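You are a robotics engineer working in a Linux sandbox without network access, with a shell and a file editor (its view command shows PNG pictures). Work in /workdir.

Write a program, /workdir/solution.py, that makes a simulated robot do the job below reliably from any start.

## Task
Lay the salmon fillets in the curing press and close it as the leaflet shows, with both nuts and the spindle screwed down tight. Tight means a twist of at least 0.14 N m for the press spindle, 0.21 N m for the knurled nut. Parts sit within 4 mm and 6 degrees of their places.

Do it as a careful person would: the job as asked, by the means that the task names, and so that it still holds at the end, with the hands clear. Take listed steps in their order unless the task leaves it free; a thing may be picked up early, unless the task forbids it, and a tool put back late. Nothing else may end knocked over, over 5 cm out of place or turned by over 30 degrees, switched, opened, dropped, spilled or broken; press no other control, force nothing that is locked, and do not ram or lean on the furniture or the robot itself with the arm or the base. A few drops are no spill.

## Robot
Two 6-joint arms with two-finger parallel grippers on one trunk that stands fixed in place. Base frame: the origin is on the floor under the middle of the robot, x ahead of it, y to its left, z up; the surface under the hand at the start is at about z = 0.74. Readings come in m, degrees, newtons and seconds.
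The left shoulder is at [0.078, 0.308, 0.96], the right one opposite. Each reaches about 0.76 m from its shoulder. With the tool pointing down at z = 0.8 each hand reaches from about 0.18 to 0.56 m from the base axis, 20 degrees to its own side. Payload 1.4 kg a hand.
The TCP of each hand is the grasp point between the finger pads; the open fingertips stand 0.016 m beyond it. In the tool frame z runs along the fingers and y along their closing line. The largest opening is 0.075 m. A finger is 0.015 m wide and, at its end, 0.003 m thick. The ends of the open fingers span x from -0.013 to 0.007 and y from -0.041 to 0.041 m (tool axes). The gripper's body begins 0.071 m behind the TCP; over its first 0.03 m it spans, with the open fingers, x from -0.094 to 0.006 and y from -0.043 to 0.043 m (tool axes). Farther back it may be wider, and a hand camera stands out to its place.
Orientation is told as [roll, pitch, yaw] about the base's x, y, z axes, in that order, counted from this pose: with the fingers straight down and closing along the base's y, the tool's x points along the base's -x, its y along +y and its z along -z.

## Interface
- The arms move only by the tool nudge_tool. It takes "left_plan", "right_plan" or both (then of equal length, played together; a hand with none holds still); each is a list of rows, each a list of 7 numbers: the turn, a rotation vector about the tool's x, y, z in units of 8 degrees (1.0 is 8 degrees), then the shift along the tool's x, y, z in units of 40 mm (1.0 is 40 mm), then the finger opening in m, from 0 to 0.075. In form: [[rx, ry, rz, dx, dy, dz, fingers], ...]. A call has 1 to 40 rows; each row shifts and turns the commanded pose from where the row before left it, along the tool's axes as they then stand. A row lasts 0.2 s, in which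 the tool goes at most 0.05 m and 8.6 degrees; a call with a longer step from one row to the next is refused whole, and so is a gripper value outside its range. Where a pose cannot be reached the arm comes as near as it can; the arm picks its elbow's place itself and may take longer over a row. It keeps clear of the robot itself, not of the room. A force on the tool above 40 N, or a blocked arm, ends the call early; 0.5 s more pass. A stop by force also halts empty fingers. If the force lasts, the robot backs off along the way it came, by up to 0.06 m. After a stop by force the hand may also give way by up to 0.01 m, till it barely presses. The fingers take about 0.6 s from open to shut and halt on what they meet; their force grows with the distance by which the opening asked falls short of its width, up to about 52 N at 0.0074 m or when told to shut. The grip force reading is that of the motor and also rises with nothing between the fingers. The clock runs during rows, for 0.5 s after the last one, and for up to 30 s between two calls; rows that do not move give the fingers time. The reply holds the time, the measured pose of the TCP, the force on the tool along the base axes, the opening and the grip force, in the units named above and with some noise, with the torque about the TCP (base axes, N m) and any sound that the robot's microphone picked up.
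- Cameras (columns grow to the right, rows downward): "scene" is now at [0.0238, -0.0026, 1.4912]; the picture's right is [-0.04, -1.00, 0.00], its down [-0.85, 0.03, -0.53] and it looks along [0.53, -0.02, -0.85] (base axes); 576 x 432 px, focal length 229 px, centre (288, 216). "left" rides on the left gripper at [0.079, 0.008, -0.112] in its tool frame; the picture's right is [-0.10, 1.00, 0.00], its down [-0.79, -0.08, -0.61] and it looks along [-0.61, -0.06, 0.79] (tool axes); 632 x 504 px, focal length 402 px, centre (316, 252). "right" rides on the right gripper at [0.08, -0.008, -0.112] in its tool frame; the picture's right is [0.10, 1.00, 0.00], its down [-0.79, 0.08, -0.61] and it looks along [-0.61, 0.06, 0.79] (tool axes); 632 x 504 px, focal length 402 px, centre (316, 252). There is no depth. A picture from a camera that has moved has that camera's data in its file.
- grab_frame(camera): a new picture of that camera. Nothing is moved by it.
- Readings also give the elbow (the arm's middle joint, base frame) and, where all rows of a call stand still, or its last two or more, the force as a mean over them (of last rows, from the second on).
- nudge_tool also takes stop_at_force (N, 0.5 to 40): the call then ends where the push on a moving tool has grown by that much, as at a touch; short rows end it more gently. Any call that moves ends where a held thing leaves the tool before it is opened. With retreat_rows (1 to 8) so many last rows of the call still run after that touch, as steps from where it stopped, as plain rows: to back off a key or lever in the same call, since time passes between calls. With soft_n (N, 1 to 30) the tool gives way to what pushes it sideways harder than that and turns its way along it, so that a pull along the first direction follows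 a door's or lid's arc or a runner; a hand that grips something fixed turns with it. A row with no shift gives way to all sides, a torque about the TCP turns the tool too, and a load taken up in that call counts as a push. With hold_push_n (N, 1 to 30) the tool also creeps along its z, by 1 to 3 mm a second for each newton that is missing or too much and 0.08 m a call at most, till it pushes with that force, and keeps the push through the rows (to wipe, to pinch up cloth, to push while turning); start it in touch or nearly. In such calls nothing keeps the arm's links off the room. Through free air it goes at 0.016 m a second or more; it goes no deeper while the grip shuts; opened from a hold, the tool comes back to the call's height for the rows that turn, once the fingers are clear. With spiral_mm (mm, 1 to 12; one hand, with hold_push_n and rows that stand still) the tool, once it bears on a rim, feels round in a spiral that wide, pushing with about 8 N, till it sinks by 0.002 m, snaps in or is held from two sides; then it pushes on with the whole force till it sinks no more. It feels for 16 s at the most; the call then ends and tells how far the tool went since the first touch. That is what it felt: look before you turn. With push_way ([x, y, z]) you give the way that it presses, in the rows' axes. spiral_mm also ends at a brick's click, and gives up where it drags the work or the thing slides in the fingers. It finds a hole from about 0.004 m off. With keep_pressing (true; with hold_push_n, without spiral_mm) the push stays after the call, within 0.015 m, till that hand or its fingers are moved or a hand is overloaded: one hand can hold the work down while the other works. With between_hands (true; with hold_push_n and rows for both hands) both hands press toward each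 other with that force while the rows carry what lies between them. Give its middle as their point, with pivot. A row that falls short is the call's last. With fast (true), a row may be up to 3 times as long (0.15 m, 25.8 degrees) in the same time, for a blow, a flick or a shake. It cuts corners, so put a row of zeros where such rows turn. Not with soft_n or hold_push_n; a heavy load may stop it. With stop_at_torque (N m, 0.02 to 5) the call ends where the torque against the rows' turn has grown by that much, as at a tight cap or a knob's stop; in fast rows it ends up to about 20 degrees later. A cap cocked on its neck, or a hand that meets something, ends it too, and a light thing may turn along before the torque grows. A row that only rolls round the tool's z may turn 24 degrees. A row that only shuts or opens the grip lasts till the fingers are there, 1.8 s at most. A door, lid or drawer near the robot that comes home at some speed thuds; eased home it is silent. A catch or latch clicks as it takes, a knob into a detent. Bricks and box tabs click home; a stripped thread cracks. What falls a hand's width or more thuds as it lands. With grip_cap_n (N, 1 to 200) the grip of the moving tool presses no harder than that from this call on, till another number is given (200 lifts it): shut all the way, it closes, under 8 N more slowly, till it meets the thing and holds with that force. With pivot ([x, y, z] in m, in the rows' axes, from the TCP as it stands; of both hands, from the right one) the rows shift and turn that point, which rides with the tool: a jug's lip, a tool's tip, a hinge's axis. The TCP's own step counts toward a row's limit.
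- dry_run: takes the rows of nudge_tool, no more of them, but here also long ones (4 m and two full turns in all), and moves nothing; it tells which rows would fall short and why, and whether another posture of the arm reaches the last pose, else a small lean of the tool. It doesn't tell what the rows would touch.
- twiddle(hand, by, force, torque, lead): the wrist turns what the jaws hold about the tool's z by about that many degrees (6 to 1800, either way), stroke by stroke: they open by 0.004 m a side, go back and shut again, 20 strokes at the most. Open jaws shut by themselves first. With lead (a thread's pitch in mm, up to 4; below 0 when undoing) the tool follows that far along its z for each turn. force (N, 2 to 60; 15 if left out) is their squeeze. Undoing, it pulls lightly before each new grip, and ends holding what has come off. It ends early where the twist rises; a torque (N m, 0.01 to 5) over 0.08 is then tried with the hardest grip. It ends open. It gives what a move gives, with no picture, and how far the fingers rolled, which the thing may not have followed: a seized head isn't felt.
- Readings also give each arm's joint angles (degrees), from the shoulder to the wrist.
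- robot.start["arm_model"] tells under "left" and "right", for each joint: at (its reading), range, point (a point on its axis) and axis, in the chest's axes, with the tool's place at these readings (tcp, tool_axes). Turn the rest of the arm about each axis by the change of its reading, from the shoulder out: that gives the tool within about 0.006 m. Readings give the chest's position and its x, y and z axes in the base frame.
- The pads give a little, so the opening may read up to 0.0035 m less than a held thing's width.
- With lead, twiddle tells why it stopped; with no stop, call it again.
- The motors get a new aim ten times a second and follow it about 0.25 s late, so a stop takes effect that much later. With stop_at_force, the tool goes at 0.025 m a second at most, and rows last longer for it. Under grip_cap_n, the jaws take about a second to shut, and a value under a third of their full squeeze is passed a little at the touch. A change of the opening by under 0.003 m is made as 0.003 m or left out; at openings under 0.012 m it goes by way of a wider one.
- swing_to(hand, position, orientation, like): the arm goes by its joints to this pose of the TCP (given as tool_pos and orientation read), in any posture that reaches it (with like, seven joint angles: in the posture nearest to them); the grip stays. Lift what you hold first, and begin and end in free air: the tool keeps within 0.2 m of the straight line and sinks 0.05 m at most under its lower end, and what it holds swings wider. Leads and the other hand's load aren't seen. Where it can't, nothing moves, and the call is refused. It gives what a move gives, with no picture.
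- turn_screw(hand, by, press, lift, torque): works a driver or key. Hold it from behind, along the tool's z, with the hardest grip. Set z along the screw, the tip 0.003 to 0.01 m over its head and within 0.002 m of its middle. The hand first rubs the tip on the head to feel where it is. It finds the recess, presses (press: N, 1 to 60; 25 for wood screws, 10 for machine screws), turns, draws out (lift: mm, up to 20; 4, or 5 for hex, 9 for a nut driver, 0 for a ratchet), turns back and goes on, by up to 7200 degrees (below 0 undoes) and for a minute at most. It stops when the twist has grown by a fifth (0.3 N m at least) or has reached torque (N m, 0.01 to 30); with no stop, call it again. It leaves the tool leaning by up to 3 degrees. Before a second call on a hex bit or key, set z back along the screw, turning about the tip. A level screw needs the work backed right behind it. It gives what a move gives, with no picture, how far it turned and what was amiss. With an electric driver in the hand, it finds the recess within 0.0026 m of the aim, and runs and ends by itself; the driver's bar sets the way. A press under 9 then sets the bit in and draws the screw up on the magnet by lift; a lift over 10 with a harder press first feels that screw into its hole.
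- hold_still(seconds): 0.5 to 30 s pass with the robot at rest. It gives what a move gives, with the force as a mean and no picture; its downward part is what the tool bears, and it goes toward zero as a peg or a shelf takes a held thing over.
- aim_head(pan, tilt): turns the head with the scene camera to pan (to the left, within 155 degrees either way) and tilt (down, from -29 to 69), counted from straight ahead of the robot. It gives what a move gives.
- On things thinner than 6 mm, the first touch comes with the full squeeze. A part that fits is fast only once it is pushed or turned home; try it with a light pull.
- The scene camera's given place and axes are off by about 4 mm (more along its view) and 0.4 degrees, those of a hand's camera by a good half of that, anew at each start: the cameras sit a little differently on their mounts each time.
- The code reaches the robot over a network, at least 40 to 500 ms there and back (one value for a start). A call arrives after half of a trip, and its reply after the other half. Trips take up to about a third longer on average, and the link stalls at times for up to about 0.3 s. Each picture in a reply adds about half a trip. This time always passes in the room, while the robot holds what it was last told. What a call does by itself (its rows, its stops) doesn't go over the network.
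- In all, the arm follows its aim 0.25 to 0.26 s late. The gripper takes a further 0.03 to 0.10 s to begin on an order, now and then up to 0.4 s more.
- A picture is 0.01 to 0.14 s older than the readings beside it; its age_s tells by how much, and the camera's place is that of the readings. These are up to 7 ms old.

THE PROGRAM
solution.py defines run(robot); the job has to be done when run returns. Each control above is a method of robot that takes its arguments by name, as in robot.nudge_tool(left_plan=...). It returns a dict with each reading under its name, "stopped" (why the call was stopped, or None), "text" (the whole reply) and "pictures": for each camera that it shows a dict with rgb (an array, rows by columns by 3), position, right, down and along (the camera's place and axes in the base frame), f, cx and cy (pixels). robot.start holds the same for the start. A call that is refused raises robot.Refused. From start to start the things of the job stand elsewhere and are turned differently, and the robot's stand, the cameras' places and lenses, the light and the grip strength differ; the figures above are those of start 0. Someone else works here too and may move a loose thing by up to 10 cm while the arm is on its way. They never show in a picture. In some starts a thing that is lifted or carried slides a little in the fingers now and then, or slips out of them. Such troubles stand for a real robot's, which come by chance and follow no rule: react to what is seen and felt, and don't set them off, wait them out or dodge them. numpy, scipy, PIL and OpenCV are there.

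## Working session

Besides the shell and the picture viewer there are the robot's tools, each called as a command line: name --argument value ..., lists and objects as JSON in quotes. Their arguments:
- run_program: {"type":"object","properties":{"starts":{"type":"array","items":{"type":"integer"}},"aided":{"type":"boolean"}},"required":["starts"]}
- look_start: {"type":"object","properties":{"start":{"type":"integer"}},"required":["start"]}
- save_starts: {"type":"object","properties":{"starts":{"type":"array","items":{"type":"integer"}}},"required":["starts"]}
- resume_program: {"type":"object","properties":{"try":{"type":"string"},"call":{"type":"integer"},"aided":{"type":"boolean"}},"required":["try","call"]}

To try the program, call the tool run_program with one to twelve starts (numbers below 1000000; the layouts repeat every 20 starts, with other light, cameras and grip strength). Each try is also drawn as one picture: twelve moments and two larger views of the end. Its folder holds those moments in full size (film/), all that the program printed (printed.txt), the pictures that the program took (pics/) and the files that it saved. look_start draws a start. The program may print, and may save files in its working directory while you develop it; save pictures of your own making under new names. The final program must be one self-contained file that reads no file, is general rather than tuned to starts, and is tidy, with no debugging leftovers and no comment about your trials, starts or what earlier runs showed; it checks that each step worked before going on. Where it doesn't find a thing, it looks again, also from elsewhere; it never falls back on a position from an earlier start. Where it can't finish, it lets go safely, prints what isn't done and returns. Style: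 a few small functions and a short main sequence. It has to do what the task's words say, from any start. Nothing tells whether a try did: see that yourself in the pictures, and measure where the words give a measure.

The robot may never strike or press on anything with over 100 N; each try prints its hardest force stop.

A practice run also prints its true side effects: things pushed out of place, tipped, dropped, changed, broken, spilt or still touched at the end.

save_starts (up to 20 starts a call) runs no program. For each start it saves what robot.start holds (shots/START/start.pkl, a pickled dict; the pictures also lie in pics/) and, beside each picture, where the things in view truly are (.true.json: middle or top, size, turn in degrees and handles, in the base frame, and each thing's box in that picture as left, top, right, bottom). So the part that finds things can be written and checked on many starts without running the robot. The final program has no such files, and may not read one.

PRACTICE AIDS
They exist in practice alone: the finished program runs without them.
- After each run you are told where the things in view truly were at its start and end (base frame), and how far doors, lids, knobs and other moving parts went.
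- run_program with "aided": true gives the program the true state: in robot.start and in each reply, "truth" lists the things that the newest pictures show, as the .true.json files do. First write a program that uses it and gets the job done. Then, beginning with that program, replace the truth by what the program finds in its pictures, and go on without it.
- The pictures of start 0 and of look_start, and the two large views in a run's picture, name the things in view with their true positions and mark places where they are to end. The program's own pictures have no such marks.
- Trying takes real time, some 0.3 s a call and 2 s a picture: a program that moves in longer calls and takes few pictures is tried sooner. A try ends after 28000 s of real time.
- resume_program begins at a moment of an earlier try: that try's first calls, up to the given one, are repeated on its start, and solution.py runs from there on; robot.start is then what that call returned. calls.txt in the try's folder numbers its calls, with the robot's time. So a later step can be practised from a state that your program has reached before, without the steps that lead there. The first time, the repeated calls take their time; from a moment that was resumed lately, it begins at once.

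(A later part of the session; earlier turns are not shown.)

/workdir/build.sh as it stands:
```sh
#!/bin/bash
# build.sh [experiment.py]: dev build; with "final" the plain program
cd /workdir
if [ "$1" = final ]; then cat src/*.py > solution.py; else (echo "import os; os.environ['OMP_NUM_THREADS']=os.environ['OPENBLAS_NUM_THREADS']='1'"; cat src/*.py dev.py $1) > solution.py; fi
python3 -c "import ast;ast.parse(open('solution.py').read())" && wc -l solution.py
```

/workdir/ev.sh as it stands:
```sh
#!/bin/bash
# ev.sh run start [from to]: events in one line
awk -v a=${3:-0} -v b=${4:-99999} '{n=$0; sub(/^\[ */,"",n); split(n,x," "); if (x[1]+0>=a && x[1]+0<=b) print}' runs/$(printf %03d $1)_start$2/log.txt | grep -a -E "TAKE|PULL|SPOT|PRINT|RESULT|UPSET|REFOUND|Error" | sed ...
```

```bash
cd /workdir && cat src/c_arm.py; cat lk.py
```

```text
# ---------------------------------------------------------------- the arms

JOINT_RANGE = np.array([[-148, -88, 2, -88, 2, -118.], [66, 118, 154, 88, 178, 118.]])
MOUNTS = {'left': twist([.08, .0089, -.1116, -.4961, -.5473, 1.6017]),
          'right': twist([.0798, -.0078, -.1115, -.5331, -.4835, 1.4154])}
OPEN = .075
FINGER_Z = np.array([16, 12, 6, 0, -8, -20, -32, -44, -56, -71.])
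FINGER_THICK = np.array([2.75, 3.5, 4.5, 5.6, 6.9, 11.2, 16.3, 21.2, 25.8, 30])
FINGER_BACK = np.array([-3, -7.6, -13.4, -18.5, -25.5, -36.3, -47.5, -58, -72, -92])
HAND = [skin_of(piece.size, 1) for piece in (slab(104, 100, -240, -62, '', x=-44), slab(95, 36, -130, -95, '', x=47))]


def finger(width, side):
    """The four corners of each section of a finger, in the tool's frame."""
    inner = .15 + np.maximum(0, -FINGER_Z) * .065
    corners = ((6.8, FINGER_THICK), (6.8, inner), (FINGER_BACK, inner), (FINGER_BACK, .7 * inner + .3 * FINGER_THICK))
    return np.stack([np.c_[x + 0 * y, side * (y + 500 * width), FINGER_Z] for x, y in corners], 1) / 1000


class Chain:
    """An arm's kinematics, with the errors between what its motors read and where its hand is:
    joint offsets, sag under its weight, a shift and turn of the whole arm, and a rest that fades as it moves.
    The shift mostly makes up for what the wrist's offset does to the fingertips of a hand that points down."""
    REST = spread(.7, .17)
    SIGMA = np.r_[np.radians([.7, .7, .7, 4, 3, 3.5]), np.radians([.1, .15, .7, 1]), spread(5, .6), REST]

    def __init__(self, name, belief):
        belief.add(self, self.SIGMA)
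        link = np.diag(self.SIGMA)
        link[10:13, 3] = self.SIGMA[3] * np.array([.23, 0, -.06])
        belief.cov[np.ix_(self.at, self.at)] = link @ link.T
        self.belief, self.name, self.side, self.white = belief, name, 1 if name == 'left' else -1, None
        self.error, self.mount = np.zeros(len(self.SIGMA)), MOUNTS[name]
        self.shoulder = np.array([.06, .3 * self.side, .96])
        self.q, self.width = np.zeros(6), OPEN

    def links(self, q):
        s = self.side
        steps = (shift(*self.shoulder) @ spin('z', -s * q[0]), shift(.02) @ spin('y', q[1]),
                 shift(z=.264) @ spin('y', q[2] - 90), shift(.245, 0, .06) @ spin('y', q[3] - 90),
                 shift(z=-.074) @ spin('x', s * (q[4] - 90)), spin('z', s * q[5]), shift(-.044, 0, -.1663) @ DOWNWARD)
        return np.array(list(itertools.accumulate(steps, np.matmul)))

    def axes(self, links):
        """Each joint's motion as a twist about the origin, in columns."""
        a = links[range(6), :3, [2, 1, 1, 1, 0, 2]] * np.array([-1, 1, 1, 1, 1, 1])[:, None]
        a[[0, 4, 5]] *= self.side
        return np.c_[np.cross(links[:6, :3, 3], a), a].T

    def solve(self, T):
        """The joint angles that read as T, and the reach to spare."""
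        wrist = apply(T, [-.044, 0, -.1663]) - self.shoulder
        azimuth = heading(wrist)
        M = spin('z', -azimuth) @ T @ DOWNWARD
        pitch, yaw, roll = np.arctan2(M[0, 2], M[2, 2]), -np.arcsin(M[1, 2]), np.arctan2(M[1, 0], M[1, 1])
        out, up = norm(wrist[:2]) - .02 + .074 * np.sin(pitch), wrist[2] + .074 * np.cos(pitch)
        upper, fore, span = .264, np.hypot(.245, .06), np.hypot(out, up)
        bend = np.arccos(np.clip((span ** 2 - upper ** 2 - fore ** 2) / (2 * upper * fore), -1, 1))
        q1 = np.arctan2(out, up) - np.arctan2(fore * np.sin(bend), upper + fore * np.cos(bend))
        q2 = bend + np.arctan2(.06, .245)
        q = np.degrees([0, q1, q2, pitch + np.pi - q1 - q2, np.pi / 2 + self.side * yaw, self.side * roll])
        q[0] = -self.side * azimuth
        return q, upper + fore - span

    def weight(self, q):
        """The torque of the arm's weight on the shoulder, elbow and first two wrist joints."""
        links = self.links(q)
        p = links[:, :3, 3]
        centres = np.array([(p[1] + p[2]) / 2, (p[2] + p[3]) / 2, (p[3] + p[4]) / 2, p[4] * .55 + p[6] * .45])
        forces = np.outer([1.3, 1, .45, 1.1], -9.8 * UP)
        loads = np.cumsum(np.c_[forces, np.cross(centres, forces)][::-1], 0)[::-1]
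        return (self.axes(links)[:, 1:5].T * loads).sum(1)

    def slack(self, q):
        return np.degrees(self.error[:6] + np.r_[0, self.error[6:10] * self.weight(q), 0])

    def stance(self):
        return shift(*self.shoulder) @ twist(self.error[10:16]) @ shift(*-self.shoulder)

    def true_pose(self, q):
        return self.stance() @ self.links(q + self.slack(q))[6] @ twist(self.error[16:])

    def joints(self, T):
        """The readings at which the tool truly is at T, or None if it cannot get there."""
        q, spare = self.solve(inv(self.stance()) @ T @ twist(-self.error[16:]))
        if spare < .002 or spare < .05 and self.solve(T)[1] < .001:
            return None
        q = q - self.slack(q - np.degrees(self.error[:6]))
        return q if q[2] > 22 and (q > JOINT_RANGE[0] + 2).all() and (q < JOINT_RANGE[1] - 2).all() else None

    @property
    def tool(self):
        return self.true_pose(self.q)

    pose = tool

    @property
    def camera(self):
        return self.tool @ self.mount

    def take_place(self, told):
        self.q = self.solve(told @ inv(MOUNTS[self.name]))[0]

    def sensitivity(self):
        axes = self.axes(self.links(self.q + self.slack(self.q)))
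        return np.c_[axes, axes[:, 1:5] * self.weight(self.q), adjoint(shift(*self.shoulder)), adjoint(self.tool)]

    def correct(self, step):
        self.error += step

    def shake(self, times):
        """Adds to the doubt of where the hand is just now."""
        self.belief.cov[self.at[16:], self.at[16:]] += (times * self.REST) ** 2

    def mask_hand(self, view):
        bodies = [np.vstack(pair) for side in ENDS for f in [finger(self.width, side)] for pair in zip(f, f[1:])]
        if view.owner is self:
            half = max(.046, self.width / 2 + .03)
            bodies.append([(.006, side * half, z) for side in ENDS for z in (-.0615, -.13)])
        else:
            bodies += HAND
        for body in bodies:
            points = apply(inv(view.owner.camera) @ self.tool, body)
            if points[:, 2].min() > .015:
                view.cover(points)

    def find_mount(self, view):
        """Where the camera truly sits, from the open fingers in its picture."""
        lines = [line for side in ENDS for f in [finger(OPEN, side)] for line in (f[:-1, 0], f[1:-2, 2], f[0, :2])]
        points = np.array([a + (b - a) * t for line in lines for a, b in zip(line, line[1:]) for t in np.arange(.06, 1, .125)])
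        along = np.repeat([(b - a) / norm(b - a) for line in lines for a, b in zip(line, line[1:])], 8, 0)
        C = inv(MOUNTS[self.name])
        k = view.pixels(apply(C, points))[:, 1] < 365
        A = adjoint(MOUNTS[self.name])
        fit = view.fit(points[k], along[k], C, A @ np.diag(spread(2.2, .1) ** 2) @ A.T)
        self.mount = inv(C @ twist(fit.error))
        return fit.share
"""loads a recorded look into a cell of the current source"""
from lib import *
class _R:
    def __init__(s): s.start = pickle.load(open('/workdir/shots/0/start.pkl', 'rb'))
_CELL = Cell(_R()); _C = {}
def picfile(run, call):
    if run not in _C:
        calls = [int(l.split()[0]) for l in open(run + '/calls_full.txt') if l[0].isdigit() and l.split()[1] == 'grab_frame']
        fs = sorted(glob.glob(run + '/pics/*.png'), key=lambda f: int(os.path.basename(f).split('_')[0]))
        _C[run] = dict(zip(calls[::-1], fs[::-1]))
    return _C[run][call]
def rundir(r, s): return f'/workdir/runs/{r:03d}_start{s}'
def looks(r, s): return sorted(int(os.path.basename(f)[:4]) for f in glob.glob(rundir(r, s) + '/rec/*.pkl'))
def recd(r, s, call): return pickle.load(open(f'{rundir(r, s)}/rec/{call:04d}.pkl', 'rb'))
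def load(r, s, call, when='pre', view=True):
    R = recd(r, s, call); st = R[when]; cell = _CELL; w = cell.world
    w.belief.cov = R['pre']['cov'].astype(float); cell.head.error, cell.head.told, cell.head.white = st['head']; w.rim = st['rim']
    for a, d in zip(cell.arms, st['arms']):
        a.__dict__.update(d); a.error = a.error.copy(); a.load = None if d['load'] is None else cell.stock[d['load']]
    car = {None: None, 'left': cell.arms[0], 'right': cell.arms[1], 'base': cell.base}
    for t, (p, c, _) in zip(cell.stock, st['things']): t.place, t.carrier = p.copy(), car[c]
    w.things = [t for t, x in zip(cell.stock, st['things']) if x[2]]
    arm = car[R['arm']]
    if not view: return cell, arm, None, R
    if os.path.isdir(rundir(r, s) + '/pics'):
        f = picfile(rundir(r, s), call)
        v = View(dict({k: np.array(v) if isinstance(v, list) else v for k, v in json.load(open(f[:-3] + 'json')).items()}, rgb=cv2.imread(f)[..., ::-1].copy()), arm)
    else:
        im = cv2.imread(f'{rundir(r, s)}/d{call:04d}.jpg'); d = im.astype(int) - cv2.medianBlur(im, 7); b, g, rr = d.transpose(2, 0, 1)
        m = ((g - (b + rr) / 2 > 18) | (rr - (b + g) / 2 > 18)).astype(np.uint8)
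        im = cv2.inpaint(im, cv2.dilate(m, np.ones((3, 3))), 2, cv2.INPAINT_TELEA)
        im = cv2.resize(im, None, fx=.5, fy=.5, interpolation=cv2.INTER_CUBIC); T = arm.links(R['post']['arms'][cell.arms.index(arm)]['q'])[6] @ MOUNTS[arm.name]
        p = dict(pickle.load(open(f'/workdir/shots/{s}/start.pkl', 'rb'))['pictures'][arm.name], rgb=im[..., ::-1].copy(), position=T[:3, 3], right=T[:3, 0], down=T[:3, 1], along=T[:3, 2])
        v = View(p, arm)
    arm.mask_hand(v); arm.other.mask_hand(v)
    return cell, arm, v, R
def crop(v, things, t, S=4, pad=25, dots=True):
    im = overlay(v, things, S, only=[t]) if dots else cv2.resize(v.rgb[..., ::-1], None, fx=S, fy=S, interpolation=cv2.INTER_CUBIC)
    u = v.project(apply(t.pose, t.kind.skin)); a = np.clip(u.min(0) - pad, 0, [632, 504]).astype(int) * S; b = np.clip(u.max(0) + pad, 0, [632, 504]).astype(int) * S
    return im[a[1]:b[1], a[0]:b[0]]
```

```bash
cd /workdir && cat src/e_move.py; cat t76.py
```

```text
# ---------------------------------------------------------------- moving the arms

class Arm(Chain):
    """An arm that goes to true poses. Its joints stick, so the aim leads each moving joint by its play.
    Rows give only changes, so where the aim stands is learnt from where the arm comes to rest."""
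    PLAY = np.array([.06, .26, .15, .55, .48, .46])
    LARGE = np.array([1, 1, 1, 0, 0, 0])

    def __init__(self, robot, name, belief):
        super().__init__(name, belief)
        self.robot, self.opening, self.other, self.ahead, self.failed = robot, OPEN, None, [], []
        self.load = self.grip = self.origin = None
        self.home = hand_pose((.22, .48 * self.side, 1.03), 48 * self.side, 10)
        self.sample = robot.start['pictures'][name]
        self.read(robot.start)
        self.aim, self.gain, self.touching = self.q, 1, False

    @property
    def holding(self):
        return self.width > min(.003, .4 * self.grip.width)

    def read(self, reply):
        R = Rotation.from_euler('xyz', reply[f'{self.name}_orientation'], degrees=True).as_matrix()
        self.q = self.solve(frame(R, reply[f'{self.name}_tool_pos']) @ DOWNWARD)[0]
        self.width = reply[f'{self.name}_width']
        self.force, self.torque = (np.array(reply[f'{self.name}_{key}']) for key in ('force', 'wrist_torque'))

    def rows(self, aims):
        poses = [self.links(q)[6] for q in (self.aim, *aims)]
        for A, B in zip(poses, poses[1:]):
            x = untwist(inv(A) @ B)
            steps = [A, *between(A, B, 1 + int(max(norm(x[:3]) / .048, np.degrees(norm(x[3:])) / 8.4)))]
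            for x in (untwist(inv(a) @ b) for a, b in zip(steps, steps[1:])):
                yield np.r_[np.degrees(x[3:]) / 8, x[:3] / .04, self.opening].tolist()

    def send(self, aims, **options):
        """Plays joint aims as rows. Gives why they were stopped, if they were."""
        before, rows = self.q, list(self.rows(aims))
        for first in range(0, len(rows), 40):
            try:
                reply = self.robot.nudge_tool(**{f'{self.name}_plan': rows[first:first + 40]}, **options)
            except self.robot.Refused as refusal:
                reply = dict(self.robot.hold_still(seconds=.5), stopped=str(refusal))
            if stopped := reply['stopped'] or 'short by' in reply['text'] and 'a row fell short':
                break
        self.read(reply)
        self.aim, self.gain = (self.q, 1) if stopped else (aims[-1], self.gain)
        keep = np.exp(-norm(self.q - before) / 40)
        self.error[16:] *= keep
        self.belief.loosen(self.at[16:], self.REST, keep)
        return stopped

    def paced(self, path, step, degrees):
        """Joint aims from here along a path, a step or so many degrees apart."""
        fine, cost = [self.q], [0]
        for goal in path:
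            for q in np.linspace(fine[-1], goal, 2 + int(abs(goal - fine[-1]).max() / 3))[1:]:
                x = untwist(inv(self.links(fine[-1])[6]) @ self.links(q)[6])
                cost.append(cost[-1] + max(norm(x[:3]) / step, np.degrees(norm(x[3:])) / degrees, 1e-6))
                fine.append(q)
        marks = np.linspace(0, cost[-1], int(cost[-1]) + 2)[1:]
        aims, lead, last = [], np.zeros(6), self.q
        for q in np.transpose([np.interp(marks, cost, column) for column in np.transpose(fine)]):
            moved = abs(q - last) > .05
            lead, last = np.where(moved, np.sign(q - last) * self.PLAY, lead), np.where(moved, q, last)
            aims.append(q + lead)
        return aims

    def follow(self, path, step, touch=False, rest=3, degrees=7, **options):
        """Goes along a path of joint angles and comes to rest, in free air or in touch with something,
        which bends the arm."""
        aims = self.paced(path, step, degrees)
        stopped = self.send(aims + aims[-1:] * rest, **options)
        if touch or self.touching:
            self.shake(1.5)
        self.touching = touch
        if stopped:
            self.failed += path[-1:] * ('left the tool' not in stopped)
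            raise Trouble(f'the {self.name} arm was stopped: {stopped}')
        if rest and not touch:
            lag = path[-1] - self.q
            self.aim = self.aim - lag + (1 - self.gain) * np.clip(lag, -self.PLAY - .2, self.PLAY + .2)
            self.gain = max(.15, self.gain / (1 + self.gain))

    def travel(self, legs, opening):
        """Follows the legs of a route; the fingers take their new opening once the first is done."""
        for path, step in legs:
            if path:
                self.follow(path, step, rest=3 * (path[-1] is legs[-1][0][-1]))
            self.opening = opening

    def line(self, *goals):
        """The joint angles along straight lines through these poses."""
        path = [self.joints(T) for A, B in zip((self.tool, *goals), goals) for x in [untwist(inv(A) @ B)]
                for T in between(A, B, 1 + int(max(norm(x[:3]) / .01, norm(x[3:]) / .1)))]
        if path[-1] is None:
            raise Trouble(f'the {self.name} arm cannot reach that far')
        return [q for q in path if q is not None]

    def glide(self, goal, step=.01, touch=False):
        self.follow(self.line(goal), step, touch)

    def slope(self, points):
        """How points of the hand move with the joints (m per degree), in rows of three."""
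        axes = np.radians(self.sensitivity()[:, :6].T)
        return np.vstack([(axes[:, :3] + np.cross(axes[:, 3:], p)).T for p in apply(self.tool, points)])

    def creep(self, point, moves):
        """Shifts a point of the hand, in touch, through small offsets with the large joints alone, which stick least."""
        steps = np.linalg.pinv(self.slope([point]) * self.LARGE, 1e-3)
        self.follow([self.q + steps @ move for move in moves], .003, True)

    def miss(self, goal, points):
        """How far points of the hand are from where they are with the tool at the goal; height counts half."""
        return (apply(goal, points) - apply(self.tool, points)) * [1, 1, .5]

    def trim(self, goal, points, within):
        """Works the miss off by small steps, with the wrist only while the hand's bearing is wrong."""
        for tries in range(4):
            miss, J = self.miss(goal, points), self.slope(points) * np.tile([1, 1, .5], len(points))[:, None]
            large, whole = (solve(K.T @ K + 1e-8 * np.eye(6), K.T @ miss.ravel()) for K in (J * self.LARGE, J))
            left = norm(miss - (J @ large).reshape(-1, 3), axis=1).max()
            if left > within * (1 + .5 * tries) and tries < 3:
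                self.follow(self.line(goal) if abs(whole).max() > 2 else [self.q + whole], .01)
            elif norm((J @ large).reshape(-1, 3).mean(0)) > within * (.9 + .15 * tries):
                self.follow([self.q + large], .01)
            else:
                return

    def jaws(self, opening, **options):
        self.opening = float(min(opening, OPEN))
        self.send([self.aim] * 2, **options)

    def shut(self, **options):
        """Shuts the fingers and waits until they rest."""
        for _ in range(6):
            before = self.width
            self.jaws(0, **options)
            if before - self.width < .001:
                return

    def let_go(self, opening):
        """Opens; in touch the aim is first taken back to where the arm is, so that it does not spring."""
        if self.touching:
            self.send([self.q] * 2)
        self.jaws(opening)

    def view(self):
        view = View(self.robot.grab_frame(camera=self.name)['pictures'][self.name], self)
        self.mask_hand(view)
        self.other.mask_hand(view)
        return view
from t73 import *
def job2(x):
    r,s,c=x; cell,arm,_,R=load(r,s,c,'post',False); t=cell.stock[R['sought']]; return f'{r}:{s}:{c} {t.kind.name[-6:]} '+plan(cell,t)
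J=[(31,6,34),(31,16,34),(31,8,164)]
for r,S in ((30,(5,6,10,12,13,14,16,17,19)),(26,(4,8,15))):
  for s in S:
    seen=set()
    for l in open(rundir(r,s)+'/log.txt',errors='ignore'):
        if ' PULL ' in l and (k:=l.split('PULL ')[1].split()[0]) not in seen: seen.add(k); J.append((r,s,int(l[1:].split()[0])))
for o in Pool(2).imap(job2,J): print(o)
```

```bash
cd /workdir && cp -r src src_v10 && ./build.sh x0.py && timeout 550 python3 mock.py 17 | tail -5; tail -3 /tmp/mock_start17/log.txt | cut -c1-200; ./build.sh x13.py
```

```text
2245 solution.py
Stopped, as the knurled nut is not tight. Not done: knurled nut, knurled nut, press spindle
[1342 2657.4]    ! nudge_tool 
[1343 2663.2]    ! nudge_tool 
[1343 2663.2] END cpu 143
2301 solution.py
```

run_program --starts '[6,16,17,18,13,4,8,14,0,1,9,26]' --aided true

```text
start 6: the program ran to its end; ended at 250 s after 102 calls; force stops 0; side effects: none; picture: runs/032_start6/film.png
truly, at the start (base frame, m): press base middle [0.54, 0.051, 0.822], turned -90.0 degrees; curing dish middle [0.431, 0.32, 0.758], turned -93.0 degrees; drain rack middle [0.573, 0.317, 0.769], turned -92.0 degrees; salmon fillet middle [0.373, -0.125, 0.761], turned -177.0 degrees; lemon slice middle [0.349, -0.386, 0.75], turned 126.0 degrees; cucumber slice middle [0.465, -0.425, 0.745], turned -26.0 degrees; salmon fillet middle [0.405, -0.223, 0.761], turned -84.0 degrees; lemon slice middle [0.413, -0.356, 0.753], turned -174.0 degrees; juniper sachet middle [0.4, -0.003, 0.749], turned 148.0 degrees; press plate middle [0.58, -0.207, 0.753], turned -94.0 degrees; thrust cap middle [0.556, -0.436, 0.748], turned 8.0 degrees; press beam middle [0.652, 0.04, 0.75], turned -90.0 degrees; collar middle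 [0.662, 0.37, 0.744], turned -90.0 degrees; collar middle [0.447, 0.485, 0.744], turned 62.0 degrees; press spindle middle [0.794, -0.201, 0.756], turned 133.0 degrees; knurled nut middle [0.415, 0.124, 0.748], turned 24.0 degrees
truly, at the end (base frame, m): press base middle [0.54, 0.051, 0.822], turned -90.0 degrees; curing dish middle [0.431, 0.32, 0.758], turned -93.0 degrees; drain rack middle [0.573, 0.317, 0.769], turned -92.0 degrees; salmon fillet middle [0.373, -0.125, 0.761], turned -177.0 degrees; cucumber slice middle [0.713, -0.386, 0.745], turned -28.0 degrees; juniper sachet middle [0.4, -0.003, 0.749], turned 148.0 degrees; press plate middle [0.58, -0.207, 0.753], turned -94.0 degrees; thrust cap middle [0.556, -0.436, 0.748], turned 8.0 degrees; press beam middle [0.652, 0.04, 0.75], turned -90.0 degrees; collar middle [0.662, 0.37, 0.744], turned -90.0 degrees; collar middle [0.447, 0.485, 0.744], turned 62.0 degrees; press spindle middle [0.38, 0.162, 0.756], turned 128.0 degrees; knurled nut middle [0.415, 0.124, 0.748], turned 24.0 degrees; knurled nut middle [0.324, 0.003, 0.748], turned -173.0 degrees; fish board middle [0.406, -0.243, 0.744], turned -87.0 degrees; lemon peel tube middle [0.487, 0.72, 0.807], turned -90.0 degrees
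T, kind.skin)[:, 2].min() * bool(tip)) @ T
                            ^^^^^^^^
AttributeError: 'types.SimpleNamespace' object has no attribute 'box'

start 16: the program ran to its end; ended at 212 s after 75 calls; force stops 0; side effects: none; picture: runs/032_start16/film.png
truly, at the start (base frame, m): press base middle [0.472, 0.063, 0.822], turned -93.0 degrees; curing dish middle [0.378, 0.365, 0.758], turned -82.0 degrees; drain rack middle [0.517, 0.315, 0.769], turned -90.0 degrees; salmon fillet middle [0.293, -0.144, 0.758], turned -8.0 degrees; lemon slice middle [0.493, -0.35, 0.745], turned -120.0 degrees; cucumber slice middle [0.294, -0.36, 0.749], turned -32.0 degrees; salmon fillet middle [0.375, -0.269, 0.761], turned -10.0 degrees; lemon slice middle [0.442, -0.445, 0.745], turned 176.0 degrees; juniper sachet middle [0.329, 0.08, 0.749], turned 41.0 degrees; press plate middle [0.508, -0.198, 0.753], turned -95.0 degrees; thrust cap middle [0.701, -0.165, 0.748], turned 154.0 degrees; press beam middle [0.6, 0.04, 0.75], turned -91.0 degrees; collar middle [0.541, 0.451, 0.744], turned -120.0 degrees; collar middle [0.611, 0.237, 0.744], turned -85.0 degrees; press spindle middle [0.714, -0.013, 0.756], turned 137.0 degrees; knurled nut middle [0.321, 0.169, 0.748], turned 84.0 degrees
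truly, at the end (base frame, m): press base middle [0.472, 0.063, 0.822], turned -93.0 degrees; curing dish middle [0.378, 0.365, 0.758], turned -82.0 degrees; drain rack middle [0.517, 0.315, 0.769], turned -90.0 degrees; salmon fillet middle [0.293, -0.144, 0.758], turned -8.0 degrees; lemon slice middle [0.493, -0.35, 0.745], turned -120.0 degrees; cucumber slice middle [0.294, -0.36, 0.749], turned -32.0 degrees; salmon fillet middle [0.375, -0.269, 0.761], turned -10.0 degrees; lemon slice middle [0.442, -0.445, 0.745], turned 176.0 degrees; cucumber slice middle [0.735, -0.316, 0.745], turned -6.0 degrees; juniper sachet middle [0.329, 0.08, 0.749], turned 41.0 degrees; press plate middle [0.508, -0.198, 0.753], turned -95.0 degrees; thrust cap middle [0.701, -0.165, 0.748], turned 154.0 degrees; press beam middle [0.6, 0.04, 0.75], turned -91.0 degrees; collar middle [0.541, 0.451, 0.744], turned -120.0 degrees; collar middle [0.611, 0.237, 0.744], turned -85.0 degrees; press spindle middle [0.422, 0.487, 0.756], turned 88.0 degrees
T, kind.skin)[:, 2].min() * bool(tip)) @ T
                            ^^^^^^^^
AttributeError: 'types.SimpleNamespace' object has no attribute 'box'

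start 17: the program ran to its end; ended at 129 s after 56 calls; force stops 0; side effects: none; picture: runs/032_start17/film.png
truly, at the start (base frame, m): press base middle [0.491, -0.016, 0.822], turned -91.0 degrees; curing dish middle [0.419, 0.326, 0.758], turned 78.0 degrees; drain rack middle [0.567, 0.265, 0.769], turned -90.0 degrees; salmon fillet middle [0.418, -0.228, 0.761], turned -92.0 degrees; lemon slice middle [0.498, -0.498, 0.745], turned 158.0 degrees; cucumber slice middle [0.352, -0.379, 0.751], turned 152.0 degrees; salmon fillet middle [0.42, -0.303, 0.761], turned -86.0 degrees; lemon slice middle [0.355, -0.461, 0.75], turned 158.0 degrees; cucumber slice middle [0.451, -0.423, 0.753], turned -49.0 degrees; juniper sachet middle [0.371, 0.162, 0.749], turned -97.0 degrees; press plate middle [0.566, -0.26, 0.753], turned -85.0 degrees; thrust cap middle [0.769, -0.249, 0.748], turned 98.0 degrees; press beam middle [0.658, 0.019, 0.75], turned -90.0 degrees; collar middle [0.468, 0.177, 0.744], turned 129.0 degrees; collar middle [0.657, 0.249, 0.744], turned -21.0 degrees; press spindle middle [0.773, -0.395, 0.756], turned -10.0 degrees
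truly, at the end (base frame, m): press base middle [0.491, -0.016, 0.822], turned -91.0 degrees; curing dish middle [0.419, 0.326, 0.758], turned 78.0 degrees; drain rack middle [0.567, 0.265, 0.769], turned -90.0 degrees; salmon fillet middle [0.418, -0.228, 0.761], turned -92.0 degrees; lemon slice middle [0.498, -0.498, 0.745], turned 158.0 degrees; cucumber slice middle [0.352, -0.379, 0.751], turned 152.0 degrees; salmon fillet middle [0.42, -0.303, 0.761], turned -86.0 degrees; lemon slice middle [0.355, -0.461, 0.75], turned 158.0 degrees; cucumber slice middle [0.451, -0.423, 0.753], turned -49.0 degrees; juniper sachet middle [0.371, 0.162, 0.749], turned -97.0 degrees; press plate middle [0.566, -0.26, 0.753], turned -85.0 degrees; thrust cap middle [0.769, -0.249, 0.748], turned 98.0 degrees; press beam middle [0.658, 0.019, 0.75], turned -90.0 degrees; collar middle [0.468, 0.177, 0.744], turned 129.0 degrees; collar middle [0.657, 0.249, 0.744], turned -21.0 degrees; press spindle middle [0.542, -0.4, 0.756], turned -14.0 degrees
T, kind.skin)[:, 2].min() * bool(tip)) @ T
                            ^^^^^^^^
AttributeError: 'types.SimpleNamespace' object has no attribute 'box'

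start 18: the program ran to its end; ended at 139 s after 61 calls; force stops 0; side effects: none; picture: runs/032_start18/film.png
truly, at the start (base frame, m): press base middle [0.457, -0.06, 0.822], turned -90.0 degrees; curing dish middle [0.384, 0.187, 0.758], turned 91.0 degrees; drain rack middle [0.517, 0.215, 0.769], turned -90.0 degrees; salmon fillet middle [0.386, -0.252, 0.761], turned -92.0 degrees; lemon slice middle [0.311, -0.557, 0.745], turned 99.0 degrees; cucumber slice middle [0.535, -0.54, 0.745], turned -65.0 degrees; salmon fillet middle [0.387, -0.327, 0.761], turned -86.0 degrees; lemon slice middle [0.357, -0.421, 0.753], turned 98.0 degrees; cucumber slice middle [0.447, -0.541, 0.745], turned -161.0 degrees; juniper sachet middle [0.339, -0.106, 0.749], turned 15.0 degrees; press plate middle [0.522, -0.315, 0.753], turned -90.0 degrees; thrust cap middle [0.697, -0.256, 0.748], turned -13.0 degrees; press beam middle [0.569, -0.023, 0.75], turned -89.0 degrees; collar middle [0.287, 0.229, 0.744], turned 101.0 degrees; collar middle [0.593, 0.354, 0.744], turned -70.0 degrees; press spindle middle [0.766, -0.122, 0.756], turned 4.0 degrees
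truly, at the end (base frame, m): press base middle [0.457, -0.06, 0.822], turned -90.0 degrees; curing dish middle [0.384, 0.187, 0.758], turned 91.0 degrees; drain rack middle [0.517, 0.215, 0.769], turned -90.0 degrees; salmon fillet middle [0.386, -0.252, 0.761], turned -92.0 degrees; lemon slice middle [0.311, -0.557, 0.745], turned 99.0 degrees; cucumber slice middle [0.535, -0.54, 0.745], turned -65.0 degrees; salmon fillet middle [0.387, -0.327, 0.761], turned -86.0 degrees; lemon slice middle [0.357, -0.421, 0.753], turned 98.0 degrees; cucumber slice middle [0.447, -0.541, 0.745], turned -161.0 degrees; juniper sachet middle [0.339, -0.106, 0.749], turned 15.0 degrees; press plate middle [0.522, -0.315, 0.753], turned -90.0 degrees; thrust cap middle [0.697, -0.256, 0.748], turned -13.0 degrees; press beam middle [0.569, -0.023, 0.75], turned -89.0 degrees; collar middle [0.287, 0.229, 0.744], turned 101.0 degrees; collar middle [0.593, 0.354, 0.744], turned -70.0 degrees; press spindle middle [0.487, -0.44, 0.756], turned 12.0 degrees
T, kind.skin)[:, 2].min() * bool(tip)) @ T
                            ^^^^^^^^
AttributeError: 'types.SimpleNamespace' object has no attribute 'box'

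start 13: the program ran to its end; ended at 141 s after 57 calls; force stops 0; side effects: none; picture: runs/032_start13/film.png
truly, at the start (base frame, m): press base middle [0.475, 0.05, 0.822], turned -86.0 degrees; curing dish middle [0.345, 0.331, 0.758], turned -91.0 degrees; drain rack middle [0.493, 0.335, 0.769], turned -101.0 degrees; salmon fillet middle [0.703, -0.149, 0.753], turned 121.0 degrees; lemon slice middle [0.425, -0.161, 0.753], turned 123.0 degrees; cucumber slice middle [0.41, -0.288, 0.753], turned -89.0 degrees; salmon fillet middle [0.327, -0.178, 0.761], turned -35.0 degrees; lemon slice middle [0.385, -0.432, 0.745], turned 10.0 degrees; cucumber slice middle [0.537, -0.425, 0.745], turned -38.0 degrees; juniper sachet middle [0.335, -0.008, 0.749], turned 144.0 degrees; press plate middle [0.527, -0.22, 0.753], turned -89.0 degrees; thrust cap middle [0.509, -0.336, 0.748], turned -91.0 degrees; press beam middle [0.602, 0.04, 0.75], turned -90.0 degrees; collar middle [0.51, 0.518, 0.744], turned -109.0 degrees; collar middle [0.609, 0.282, 0.744], turned -92.0 degrees; press spindle middle [0.742, -0.299, 0.756], turned 131.0 degrees
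truly, at the end (base frame, m): press base middle [0.475, 0.05, 0.822], turned -86.0 degrees; curing dish middle [0.345, 0.331, 0.758], turned -91.0 degrees; drain rack middle [0.493, 0.335, 0.769], turned -101.0 degrees; salmon fillet middle [0.703, -0.149, 0.753], turned 121.0 degrees; lemon slice middle [0.425, -0.161, 0.753], turned 123.0 degrees; salmon fillet middle [0.327, -0.178, 0.761], turned -35.0 degrees; cucumber slice middle [0.537, -0.425, 0.745], turned -38.0 degrees; juniper sachet middle [0.335, -0.008, 0.749], turned 144.0 degrees; press plate middle [0.527, -0.22, 0.753], turned -89.0 degrees; thrust cap middle [0.509, -0.336, 0.748], turned -91.0 degrees; press beam middle [0.602, 0.04, 0.75], turned -90.0 degrees; collar middle [0.51, 0.518, 0.744], turned -109.0 degrees; collar middle [0.609, 0.282, 0.744], turned -92.0 degrees; press spindle middle [0.346, -0.067, 0.756], turned -49.0 degrees; knurled nut middle [0.345, 0.097, 0.748], turned 140.0 degrees; knurled nut middle [0.284, 0.145, 0.748], turned -100.0 degrees
T, kind.skin)[:, 2].min() * bool(tip)) @ T
                            ^^^^^^^^
AttributeError: 'types.SimpleNamespace' object has no attribute 'box'

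start 4: the program ran to its end; ended at 124 s after 59 calls; force stops 0; side effects: none; picture: runs/032_start4/film.png
truly, at the start (base frame, m): press base middle [0.488, 0.037, 0.822], turned -91.0 degrees; curing dish middle [0.37, 0.308, 0.758], turned -92.0 degrees; drain rack middle [0.5, 0.312, 0.769], turned -90.0 degrees; salmon fillet middle [0.354, -0.168, 0.761], turned -83.0 degrees; lemon slice middle [0.424, -0.321, 0.753], turned 94.0 degrees; cucumber slice middle [0.31, -0.453, 0.745], turned 149.0 degrees; salmon fillet middle [0.367, -0.242, 0.761], turned -77.0 degrees; lemon slice middle [0.31, -0.372, 0.749], turned -46.0 degrees; cucumber slice middle [0.518, -0.433, 0.745], turned 21.0 degrees; juniper sachet middle [0.315, 0.044, 0.749], turned 113.0 degrees; press plate middle [0.522, -0.215, 0.753], turned -90.0 degrees; thrust cap middle [0.709, -0.184, 0.748], turned 73.0 degrees; press beam middle [0.602, 0.04, 0.75], turned -90.0 degrees; collar middle [0.596, 0.408, 0.744], turned 97.0 degrees; collar middle [0.611, 0.234, 0.744], turned -105.0 degrees; press spindle middle [0.719, -0.285, 0.756], turned 68.0 degrees
truly, at the end (base frame, m): press base middle [0.488, 0.037, 0.822], turned -91.0 degrees; curing dish middle [0.37, 0.308, 0.758], turned -92.0 degrees; drain rack middle [0.5, 0.312, 0.769], turned -90.0 degrees; salmon fillet middle [0.354, -0.168, 0.761], turned -83.0 degrees; salmon fillet middle [0.367, -0.242, 0.761], turned -77.0 degrees; juniper sachet middle [0.315, 0.044, 0.749], turned 113.0 degrees; press plate middle [0.522, -0.215, 0.753], turned -90.0 degrees; thrust cap middle [0.709, -0.184, 0.748], turned 73.0 degrees; press beam middle [0.602, 0.04, 0.75], turned -90.0 degrees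; collar middle [0.596, 0.408, 0.744], turned 97.0 degrees; collar middle [0.611, 0.234, 0.744], turned -105.0 degrees; press spindle middle [0.339, -0.021, 0.756], turned 72.0 degrees; knurled nut middle [0.369, 0.142, 0.748], turned 2.0 degrees; knurled nut middle [0.298, -0.072, 0.748], turned 31.0 degrees; fish board middle [0.37, -0.261, 0.744], turned -80.0 degrees; lemon peel tube middle [0.437, 0.72, 0.807], turned -90.0 degrees
T, kind.skin)[:, 2].min() * bool(tip)) @ T
                            ^^^^^^^^
AttributeError: 'types.SimpleNamespace' object has no attribute 'box'

start 8: the program ran to its end; ended at 108 s after 58 calls; force stops 0; side effects: none; picture: runs/032_start8/film.png
truly, at the start (base frame, m): press base middle [0.513, 0.095, 0.822], turned -87.0 degrees; curing dish middle [0.416, 0.36, 0.758], turned -93.0 degrees; drain rack middle [0.565, 0.36, 0.769], turned -94.0 degrees; salmon fillet middle [0.44, -0.097, 0.761], turned 101.0 degrees; cucumber slice middle [0.387, -0.395, 0.745], turned 90.0 degrees; salmon fillet middle [0.365, -0.228, 0.761], turned -32.0 degrees; lemon slice middle [0.472, -0.345, 0.751], turned 124.0 degrees; cucumber slice middle [0.745, -0.196, 0.745], turned 124.0 degrees; juniper sachet middle [0.368, 0.117, 0.749], turned -168.0 degrees; press plate middle [0.568, -0.152, 0.753], turned -91.0 degrees; press beam middle [0.653, 0.106, 0.75], turned -92.0 degrees; collar middle [0.447, 0.508, 0.744], turned 60.0 degrees; collar middle [0.662, 0.36, 0.744], turned -90.0 degrees; press spindle middle [0.675, -0.106, 0.756], turned 89.0 degrees; knurled nut middle [0.351, 0.213, 0.748], turned -81.0 degrees; knurled nut middle [0.391, -0.024, 0.748], turned -48.0 degrees
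truly, at the end (base frame, m): press base middle [0.513, 0.095, 0.822], turned -87.0 degrees; curing dish middle [0.416, 0.36, 0.758], turned -93.0 degrees; drain rack middle [0.565, 0.36, 0.769], turned -94.0 degrees; salmon fillet middle [0.44, -0.097, 0.761], turned 101.0 degrees; lemon slice middle [0.549, -0.3, 0.745], turned 12.0 degrees; cucumber slice middle [0.387, -0.395, 0.745], turned 90.0 degrees; salmon fillet middle [0.365, -0.228, 0.761], turned -32.0 degrees; lemon slice middle [0.472, -0.345, 0.751], turned 124.0 degrees; cucumber slice middle [0.745, -0.196, 0.745], turned 124.0 degrees; juniper sachet middle [0.368, 0.117, 0.749], turned -168.0 degrees; press plate middle [0.568, -0.152, 0.753], turned -91.0 degrees; thrust cap middle [0.747, -0.278, 0.748], turned 124.0 degrees; press beam middle [0.653, 0.106, 0.75], turned -92.0 degrees; collar middle [0.447, 0.508, 0.744], turned 60.0 degrees; collar middle [0.662, 0.36, 0.744], turned -90.0 degrees; press spindle middle [0.545, -0.367, 0.756], turned 123.0 degrees
T, kind.skin)[:, 2].min() * bool(tip)) @ T
                            ^^^^^^^^
AttributeError: 'types.SimpleNamespace' object has no attribute 'box'

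start 14: the program ran to its end; ended at 152 s after 61 calls; force stops 0; side effects: none; picture: runs/032_start14/film.png
truly, at the start (base frame, m): press base middle [0.457, -0.01, 0.822], turned -90.0 degrees; curing dish middle [0.346, 0.247, 0.758], turned -89.0 degrees; drain rack middle [0.493, 0.267, 0.769], turned -80.0 degrees; salmon fillet middle [0.354, -0.217, 0.761], turned -89.0 degrees; lemon slice middle [0.336, -0.491, 0.745], turned 21.0 degrees; cucumber slice middle [0.392, -0.354, 0.753], turned -86.0 degrees; salmon fillet middle [0.359, -0.292, 0.761], turned -83.0 degrees; lemon slice middle [0.298, -0.372, 0.752], turned -108.0 degrees; cucumber slice middle [0.396, -0.41, 0.753], turned -46.0 degrees; juniper sachet middle [0.324, 0.0, 0.749], turned 83.0 degrees; press plate middle [0.504, -0.259, 0.753], turned -94.0 degrees; thrust cap middle [0.49, -0.447, 0.748], turned 156.0 degrees; press beam middle [0.698, -0.19, 0.75], turned -89.0 degrees; collar middle [0.536, 0.428, 0.744], turned -161.0 degrees; collar middle [0.583, 0.093, 0.744], turned -20.0 degrees; knurled nut middle [0.327, 0.096, 0.748], turned -130.0 degrees
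truly, at the end (base frame, m): press base middle [0.457, -0.01, 0.822], turned -90.0 degrees; curing dish middle [0.346, 0.247, 0.758], turned -89.0 degrees; drain rack middle [0.493, 0.267, 0.769], turned -80.0 degrees; salmon fillet middle [0.354, -0.217, 0.761], turned -89.0 degrees; lemon slice middle [0.336, -0.491, 0.745], turned 21.0 degrees; cucumber slice middle [0.392, -0.354, 0.753], turned -86.0 degrees; salmon fillet middle [0.359, -0.292, 0.761], turned -83.0 degrees; lemon slice middle [0.298, -0.372, 0.752], turned -108.0 degrees; cucumber slice middle [0.396, -0.41, 0.753], turned -46.0 degrees; juniper sachet middle [0.324, 0.0, 0.749], turned 83.0 degrees; press plate middle [0.504, -0.259, 0.753], turned -94.0 degrees; thrust cap middle [0.49, -0.447, 0.748], turned 156.0 degrees; press beam middle [0.698, -0.19, 0.75], turned -89.0 degrees; collar middle [0.536, 0.428, 0.744], turned -161.0 degrees; collar middle [0.583, 0.093, 0.744], turned -20.0 degrees; press spindle middle [0.518, -0.512, 0.756], turned -116.0 degrees
T, kind.skin)[:, 2].min() * bool(tip)) @ T
                            ^^^^^^^^
AttributeError: 'types.SimpleNamespace' object has no attribute 'box'

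start 0: the program ran to its end; ended at 132 s after 56 calls; force stops 0; side effects: none; picture: runs/032_start0/film.png
truly, at the start (base frame, m): press base middle [0.483, 0.052, 0.822], turned -92.0 degrees; curing dish middle [0.41, 0.313, 0.758], turned -88.0 degrees; drain rack middle [0.551, 0.307, 0.769], turned -94.0 degrees; salmon fillet middle [0.419, -0.144, 0.761], turned -96.0 degrees; lemon slice middle [0.6, -0.437, 0.745], turned -83.0 degrees; cucumber slice middle [0.79, -0.255, 0.745], turned 90.0 degrees; salmon fillet middle [0.426, -0.273, 0.761], turned -150.0 degrees; lemon slice middle [0.347, -0.438, 0.745], turned 117.0 degrees; cucumber slice middle [0.475, -0.418, 0.745], turned 26.0 degrees; juniper sachet middle [0.367, 0.023, 0.749], turned -174.0 degrees; press plate middle [0.589, -0.182, 0.753], turned -172.0 degrees; press beam middle [0.637, 0.065, 0.75], turned -92.0 degrees; collar middle [0.554, 0.467, 0.744], turned 6.0 degrees; collar middle [0.649, 0.298, 0.744], turned -110.0 degrees; press spindle middle [0.728, -0.151, 0.756], turned -171.0 degrees; knurled nut middle [0.362, 0.144, 0.748], turned 136.0 degrees
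truly, at the end (base frame, m): press base middle [0.483, 0.052, 0.822], turned -92.0 degrees; curing dish middle [0.41, 0.313, 0.758], turned -88.0 degrees; drain rack middle [0.551, 0.307, 0.769], turned -94.0 degrees; salmon fillet middle [0.419, -0.144, 0.761], turned -96.0 degrees; lemon slice middle [0.6, -0.437, 0.745], turned -83.0 degrees; cucumber slice middle [0.79, -0.255, 0.745], turned 90.0 degrees; salmon fillet middle [0.426, -0.273, 0.761], turned -150.0 degrees; lemon slice middle [0.347, -0.438, 0.745], turned 117.0 degrees; cucumber slice middle [0.475, -0.418, 0.745], turned 26.0 degrees; juniper sachet middle [0.367, 0.023, 0.749], turned -174.0 degrees; press plate middle [0.589, -0.182, 0.753], turned -172.0 degrees; thrust cap middle [0.546, -0.3, 0.748], turned -104.0 degrees; press beam middle [0.637, 0.065, 0.75], turned -92.0 degrees; collar middle [0.554, 0.467, 0.744], turned 6.0 degrees; collar middle [0.649, 0.298, 0.744], turned -110.0 degrees; press spindle middle [0.531, -0.381, 0.756], turned -137.0 degrees
T, kind.skin)[:, 2].min() * bool(tip)) @ T
                            ^^^^^^^^
AttributeError: 'types.SimpleNamespace' object has no attribute 'box'

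start 1: the program ran to its end; ended at 147 s after 65 calls; force stops 0; side effects: none; picture: runs/032_start1/film.png
truly, at the start (base frame, m): press base middle [0.457, 0.04, 0.822], turned -90.0 degrees; curing dish middle [0.37, 0.315, 0.758], turned -103.0 degrees; drain rack middle [0.517, 0.315, 0.769], turned -90.0 degrees; salmon fillet middle [0.435, -0.344, 0.758], turned -130.0 degrees; lemon slice middle [0.287, -0.184, 0.751], turned -94.0 degrees; cucumber slice middle [0.322, -0.309, 0.753], turned 80.0 degrees; salmon fillet middle [0.354, -0.237, 0.761], turned -89.0 degrees; lemon slice middle [0.321, -0.438, 0.745], turned -143.0 degrees; cucumber slice middle [0.478, -0.222, 0.745], turned -152.0 degrees; juniper sachet middle [0.322, 0.068, 0.749], turned -6.0 degrees; press plate middle [0.594, -0.22, 0.753], turned -84.0 degrees; thrust cap middle [0.477, -0.444, 0.748], turned 100.0 degrees; press beam middle [0.689, -0.001, 0.75], turned -6.0 degrees; collar middle [0.504, 0.44, 0.744], turned 137.0 degrees; collar middle [0.562, 0.469, 0.744], turned -54.0 degrees; press spindle middle [0.75, -0.199, 0.756], turned -115.0 degrees
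truly, at the end (base frame, m): press base middle [0.457, 0.04, 0.822], turned -90.0 degrees; curing dish middle [0.37, 0.315, 0.758], turned -103.0 degrees; drain rack middle [0.517, 0.315, 0.769], turned -90.0 degrees; salmon fillet middle [0.435, -0.344, 0.758], turned -130.0 degrees; lemon slice middle [0.287, -0.184, 0.751], turned -94.0 degrees; cucumber slice middle [0.322, -0.309, 0.753], turned 80.0 degrees; salmon fillet middle [0.354, -0.237, 0.761], turned -89.0 degrees; lemon slice middle [0.321, -0.438, 0.745], turned -143.0 degrees; cucumber slice middle [0.478, -0.222, 0.745], turned -152.0 degrees; juniper sachet middle [0.322, 0.068, 0.749], turned -6.0 degrees; press plate middle [0.594, -0.22, 0.753], turned -84.0 degrees; thrust cap middle [0.477, -0.444, 0.748], turned 100.0 degrees; press beam middle [0.689, -0.001, 0.75], turned -6.0 degrees; collar middle [0.504, 0.44, 0.744], turned 137.0 degrees; collar middle [0.562, 0.469, 0.744], turned -54.0 degrees; press spindle middle [0.481, -0.275, 0.756], turned 84.0 degrees
T, kind.skin)[:, 2].min() * bool(tip)) @ T
                            ^^^^^^^^
AttributeError: 'types.SimpleNamespace' object has no attribute 'box'

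start 9: the program ran to its end; ended at 116 s after 54 calls; force stops 0; side effects: none; picture: runs/032_start9/film.png
truly, at the start (base frame, m): press base middle [0.459, 0.056, 0.822], turned -92.0 degrees; curing dish middle [0.364, 0.337, 0.758], turned 88.0 degrees; drain rack middle [0.507, 0.328, 0.769], turned -90.0 degrees; salmon fillet middle [0.389, -0.193, 0.761], turned -47.0 degrees; lemon slice middle [0.338, -0.279, 0.753], turned -90.0 degrees; cucumber slice middle [0.443, -0.341, 0.753], turned -167.0 degrees; salmon fillet middle [0.34, -0.412, 0.758], turned -60.0 degrees; lemon slice middle [0.573, -0.435, 0.745], turned 2.0 degrees; cucumber slice middle [0.499, -0.419, 0.745], turned -110.0 degrees; juniper sachet middle [0.319, 0.01, 0.749], turned -2.0 degrees; press plate middle [0.522, -0.215, 0.753], turned -90.0 degrees; thrust cap middle [0.65, -0.431, 0.748], turned 81.0 degrees; press beam middle [0.755, -0.086, 0.75], turned -98.0 degrees; collar middle [0.503, 0.467, 0.744], turned -145.0 degrees; collar middle [0.61, 0.282, 0.744], turned -90.0 degrees; press spindle middle [0.686, -0.28, 0.756], turned 49.0 degrees
truly, at the end (base frame, m): press base middle [0.459, 0.056, 0.822], turned -92.0 degrees; curing dish middle [0.364, 0.337, 0.758], turned 88.0 degrees; drain rack middle [0.507, 0.328, 0.769], turned -90.0 degrees; salmon fillet middle [0.389, -0.193, 0.761], turned -47.0 degrees; lemon slice middle [0.338, -0.279, 0.753], turned -90.0 degrees; cucumber slice middle [0.443, -0.341, 0.753], turned -167.0 degrees; salmon fillet middle [0.34, -0.412, 0.758], turned -60.0 degrees; lemon slice middle [0.573, -0.435, 0.745], turned 2.0 degrees; cucumber slice middle [0.499, -0.419, 0.745], turned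 -110.0 degrees; juniper sachet middle [0.319, 0.01, 0.749], turned -2.0 degrees; press plate middle [0.522, -0.215, 0.753], turned -90.0 degrees; thrust cap middle [0.65, -0.431, 0.748], turned 81.0 degrees; press beam middle [0.755, -0.086, 0.75], turned -98.0 degrees; collar middle [0.503, 0.467, 0.744], turned -145.0 degrees; collar middle [0.61, 0.282, 0.744], turned -90.0 degrees; press spindle middle [0.481, -0.372, 0.756], turned 143.0 degrees
T, kind.skin)[:, 2].min() * bool(tip)) @ T
                            ^^^^^^^^
AttributeError: 'types.SimpleNamespace' object has no attribute 'box'

start 26: the program ran to its end; ended at 190 s after 91 calls; force stops 0; side effects: none; picture: runs/032_start26/film.png
truly, at the start (base frame, m): press base middle [0.54, 0.051, 0.822], turned -90.0 degrees; curing dish middle [0.431, 0.32, 0.758], turned -93.0 degrees; drain rack middle [0.573, 0.317, 0.769], turned -92.0 degrees; salmon fillet middle [0.373, -0.125, 0.761], turned -177.0 degrees; lemon slice middle [0.349, -0.386, 0.75], turned 126.0 degrees; cucumber slice middle [0.465, -0.425, 0.745], turned -26.0 degrees; salmon fillet middle [0.405, -0.223, 0.761], turned -84.0 degrees; lemon slice middle [0.413, -0.356, 0.753], turned -174.0 degrees; juniper sachet middle [0.4, -0.003, 0.749], turned 148.0 degrees; press plate middle [0.58, -0.207, 0.753], turned -94.0 degrees; thrust cap middle [0.556, -0.436, 0.748], turned 8.0 degrees; press beam middle [0.652, 0.04, 0.75], turned -90.0 degrees; collar middle [0.662, 0.37, 0.744], turned -90.0 degrees; collar middle [0.447, 0.485, 0.744], turned 62.0 degrees; press spindle middle [0.794, -0.201, 0.756], turned 133.0 degrees; knurled nut middle [0.415, 0.124, 0.748], turned 24.0 degrees
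truly, at the end (base frame, m): press base middle [0.54, 0.051, 0.822], turned -90.0 degrees; curing dish middle [0.431, 0.32, 0.758], turned -93.0 degrees; drain rack middle [0.573, 0.317, 0.769], turned -92.0 degrees; salmon fillet middle [0.373, -0.125, 0.761], turned -177.0 degrees; lemon slice middle [0.349, -0.386, 0.75], turned 126.0 degrees; cucumber slice middle [0.465, -0.425, 0.745], turned -26.0 degrees; salmon fillet middle [0.405, -0.223, 0.761], turned -84.0 degrees; lemon slice middle [0.413, -0.356, 0.753], turned -174.0 degrees; cucumber slice middle [0.713, -0.386, 0.745], turned -28.0 degrees; juniper sachet middle [0.4, -0.003, 0.749], turned 148.0 degrees; press plate middle [0.58, -0.207, 0.753], turned -94.0 degrees; thrust cap middle [0.556, -0.436, 0.748], turned 8.0 degrees; press beam middle [0.652, 0.04, 0.75], turned -90.0 degrees; collar middle [0.662, 0.37, 0.744], turned -90.0 degrees; collar middle [0.447, 0.485, 0.744], turned 62.0 degrees; press spindle middle [0.53, -0.386, 0.756], turned -22.0 degrees
T, kind.skin)[:, 2].min() * bool(tip)) @ T
                            ^^^^^^^^
AttributeError: 'types.SimpleNamespace' object has no attribute 'box'
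```

```bash
cd /workdir && for s in 6 26 16 17 18 13 4 8 14 0 1 9; do echo "$s: $(./ev.sh 32 $s | sed 's/AttributeError.*//' | cut -c1-420)"; done
```

```text
6: 34 PULL spi; 48 REFOUND; 50 PULL spi; 56 ! is not where it was; 60 PULL spi; 74 REFOUND; 76 spi rR w15 l73 t54 s-30; > 74 2s; 100 REFOUND; 102 RESULT ok spindl 4 tilt 73/74; 
26: 34 PULL spi; 48 REFOUND; 50 PULL spi; 65 spi rR w15 l72 t45; > 74 2s; 89 REFOUND; 91 RESULT ok spindl 3 tilt 73/74; 
16: 34 PULL spi; 46 spi lR w15 l74 t45; > 74 2s; 73 ! has moved; 75 RESULT ok spindl 3 tilt 73/73; 
17: 34 REFOUND; 36 spi rR w15 l73 t58; > 74 2s; 56 RESULT ok spindl 1 tilt 73/74; 
18: 34 ! has moved; 36 REFOUND; 38 ! has moved; 40 spi rR w15 l73 t62 s-15; > 74 2s; 61 RESULT ok spindl 3 tilt 74/74; 
13: 34 spi rR w15 l74 t50 s-15; > 74 2s; 55 REFOUND; 57 RESULT ok spindl 1 tilt 73/73; 
4: 34 REFOUND; 36 spi rR w12 l72 t45; > 74 2s; 59 RESULT ok spindl 1 tilt 74/74; 
8: 34 spi rR w12 l74 t38; > 74 2s; 58 RESULT ok spindl 1 tilt 74/74; 
14: 34 spi rR w15 l74 t38; > 74 2s; 55 ! is not where it was; 59 REFOUND; 61 RESULT ok spindl 2 tilt 76/73; 
0: 34 spi rR w15 l72 t45; > 74 2s; 54 ! has moved; 56 RESULT ok spindl 2 tilt 73/73; 
1: 34 spi rR w15 l74 t62 s42; > 74 3s; 59 ! has moved; 63 REFOUND; 65 RESULT ok spindl 2 tilt 74/73; 
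9: 34 spi rR w12 l74 t45; > 74 2s; 54 RESULT ok spindl 1 tilt 73/74; 
```

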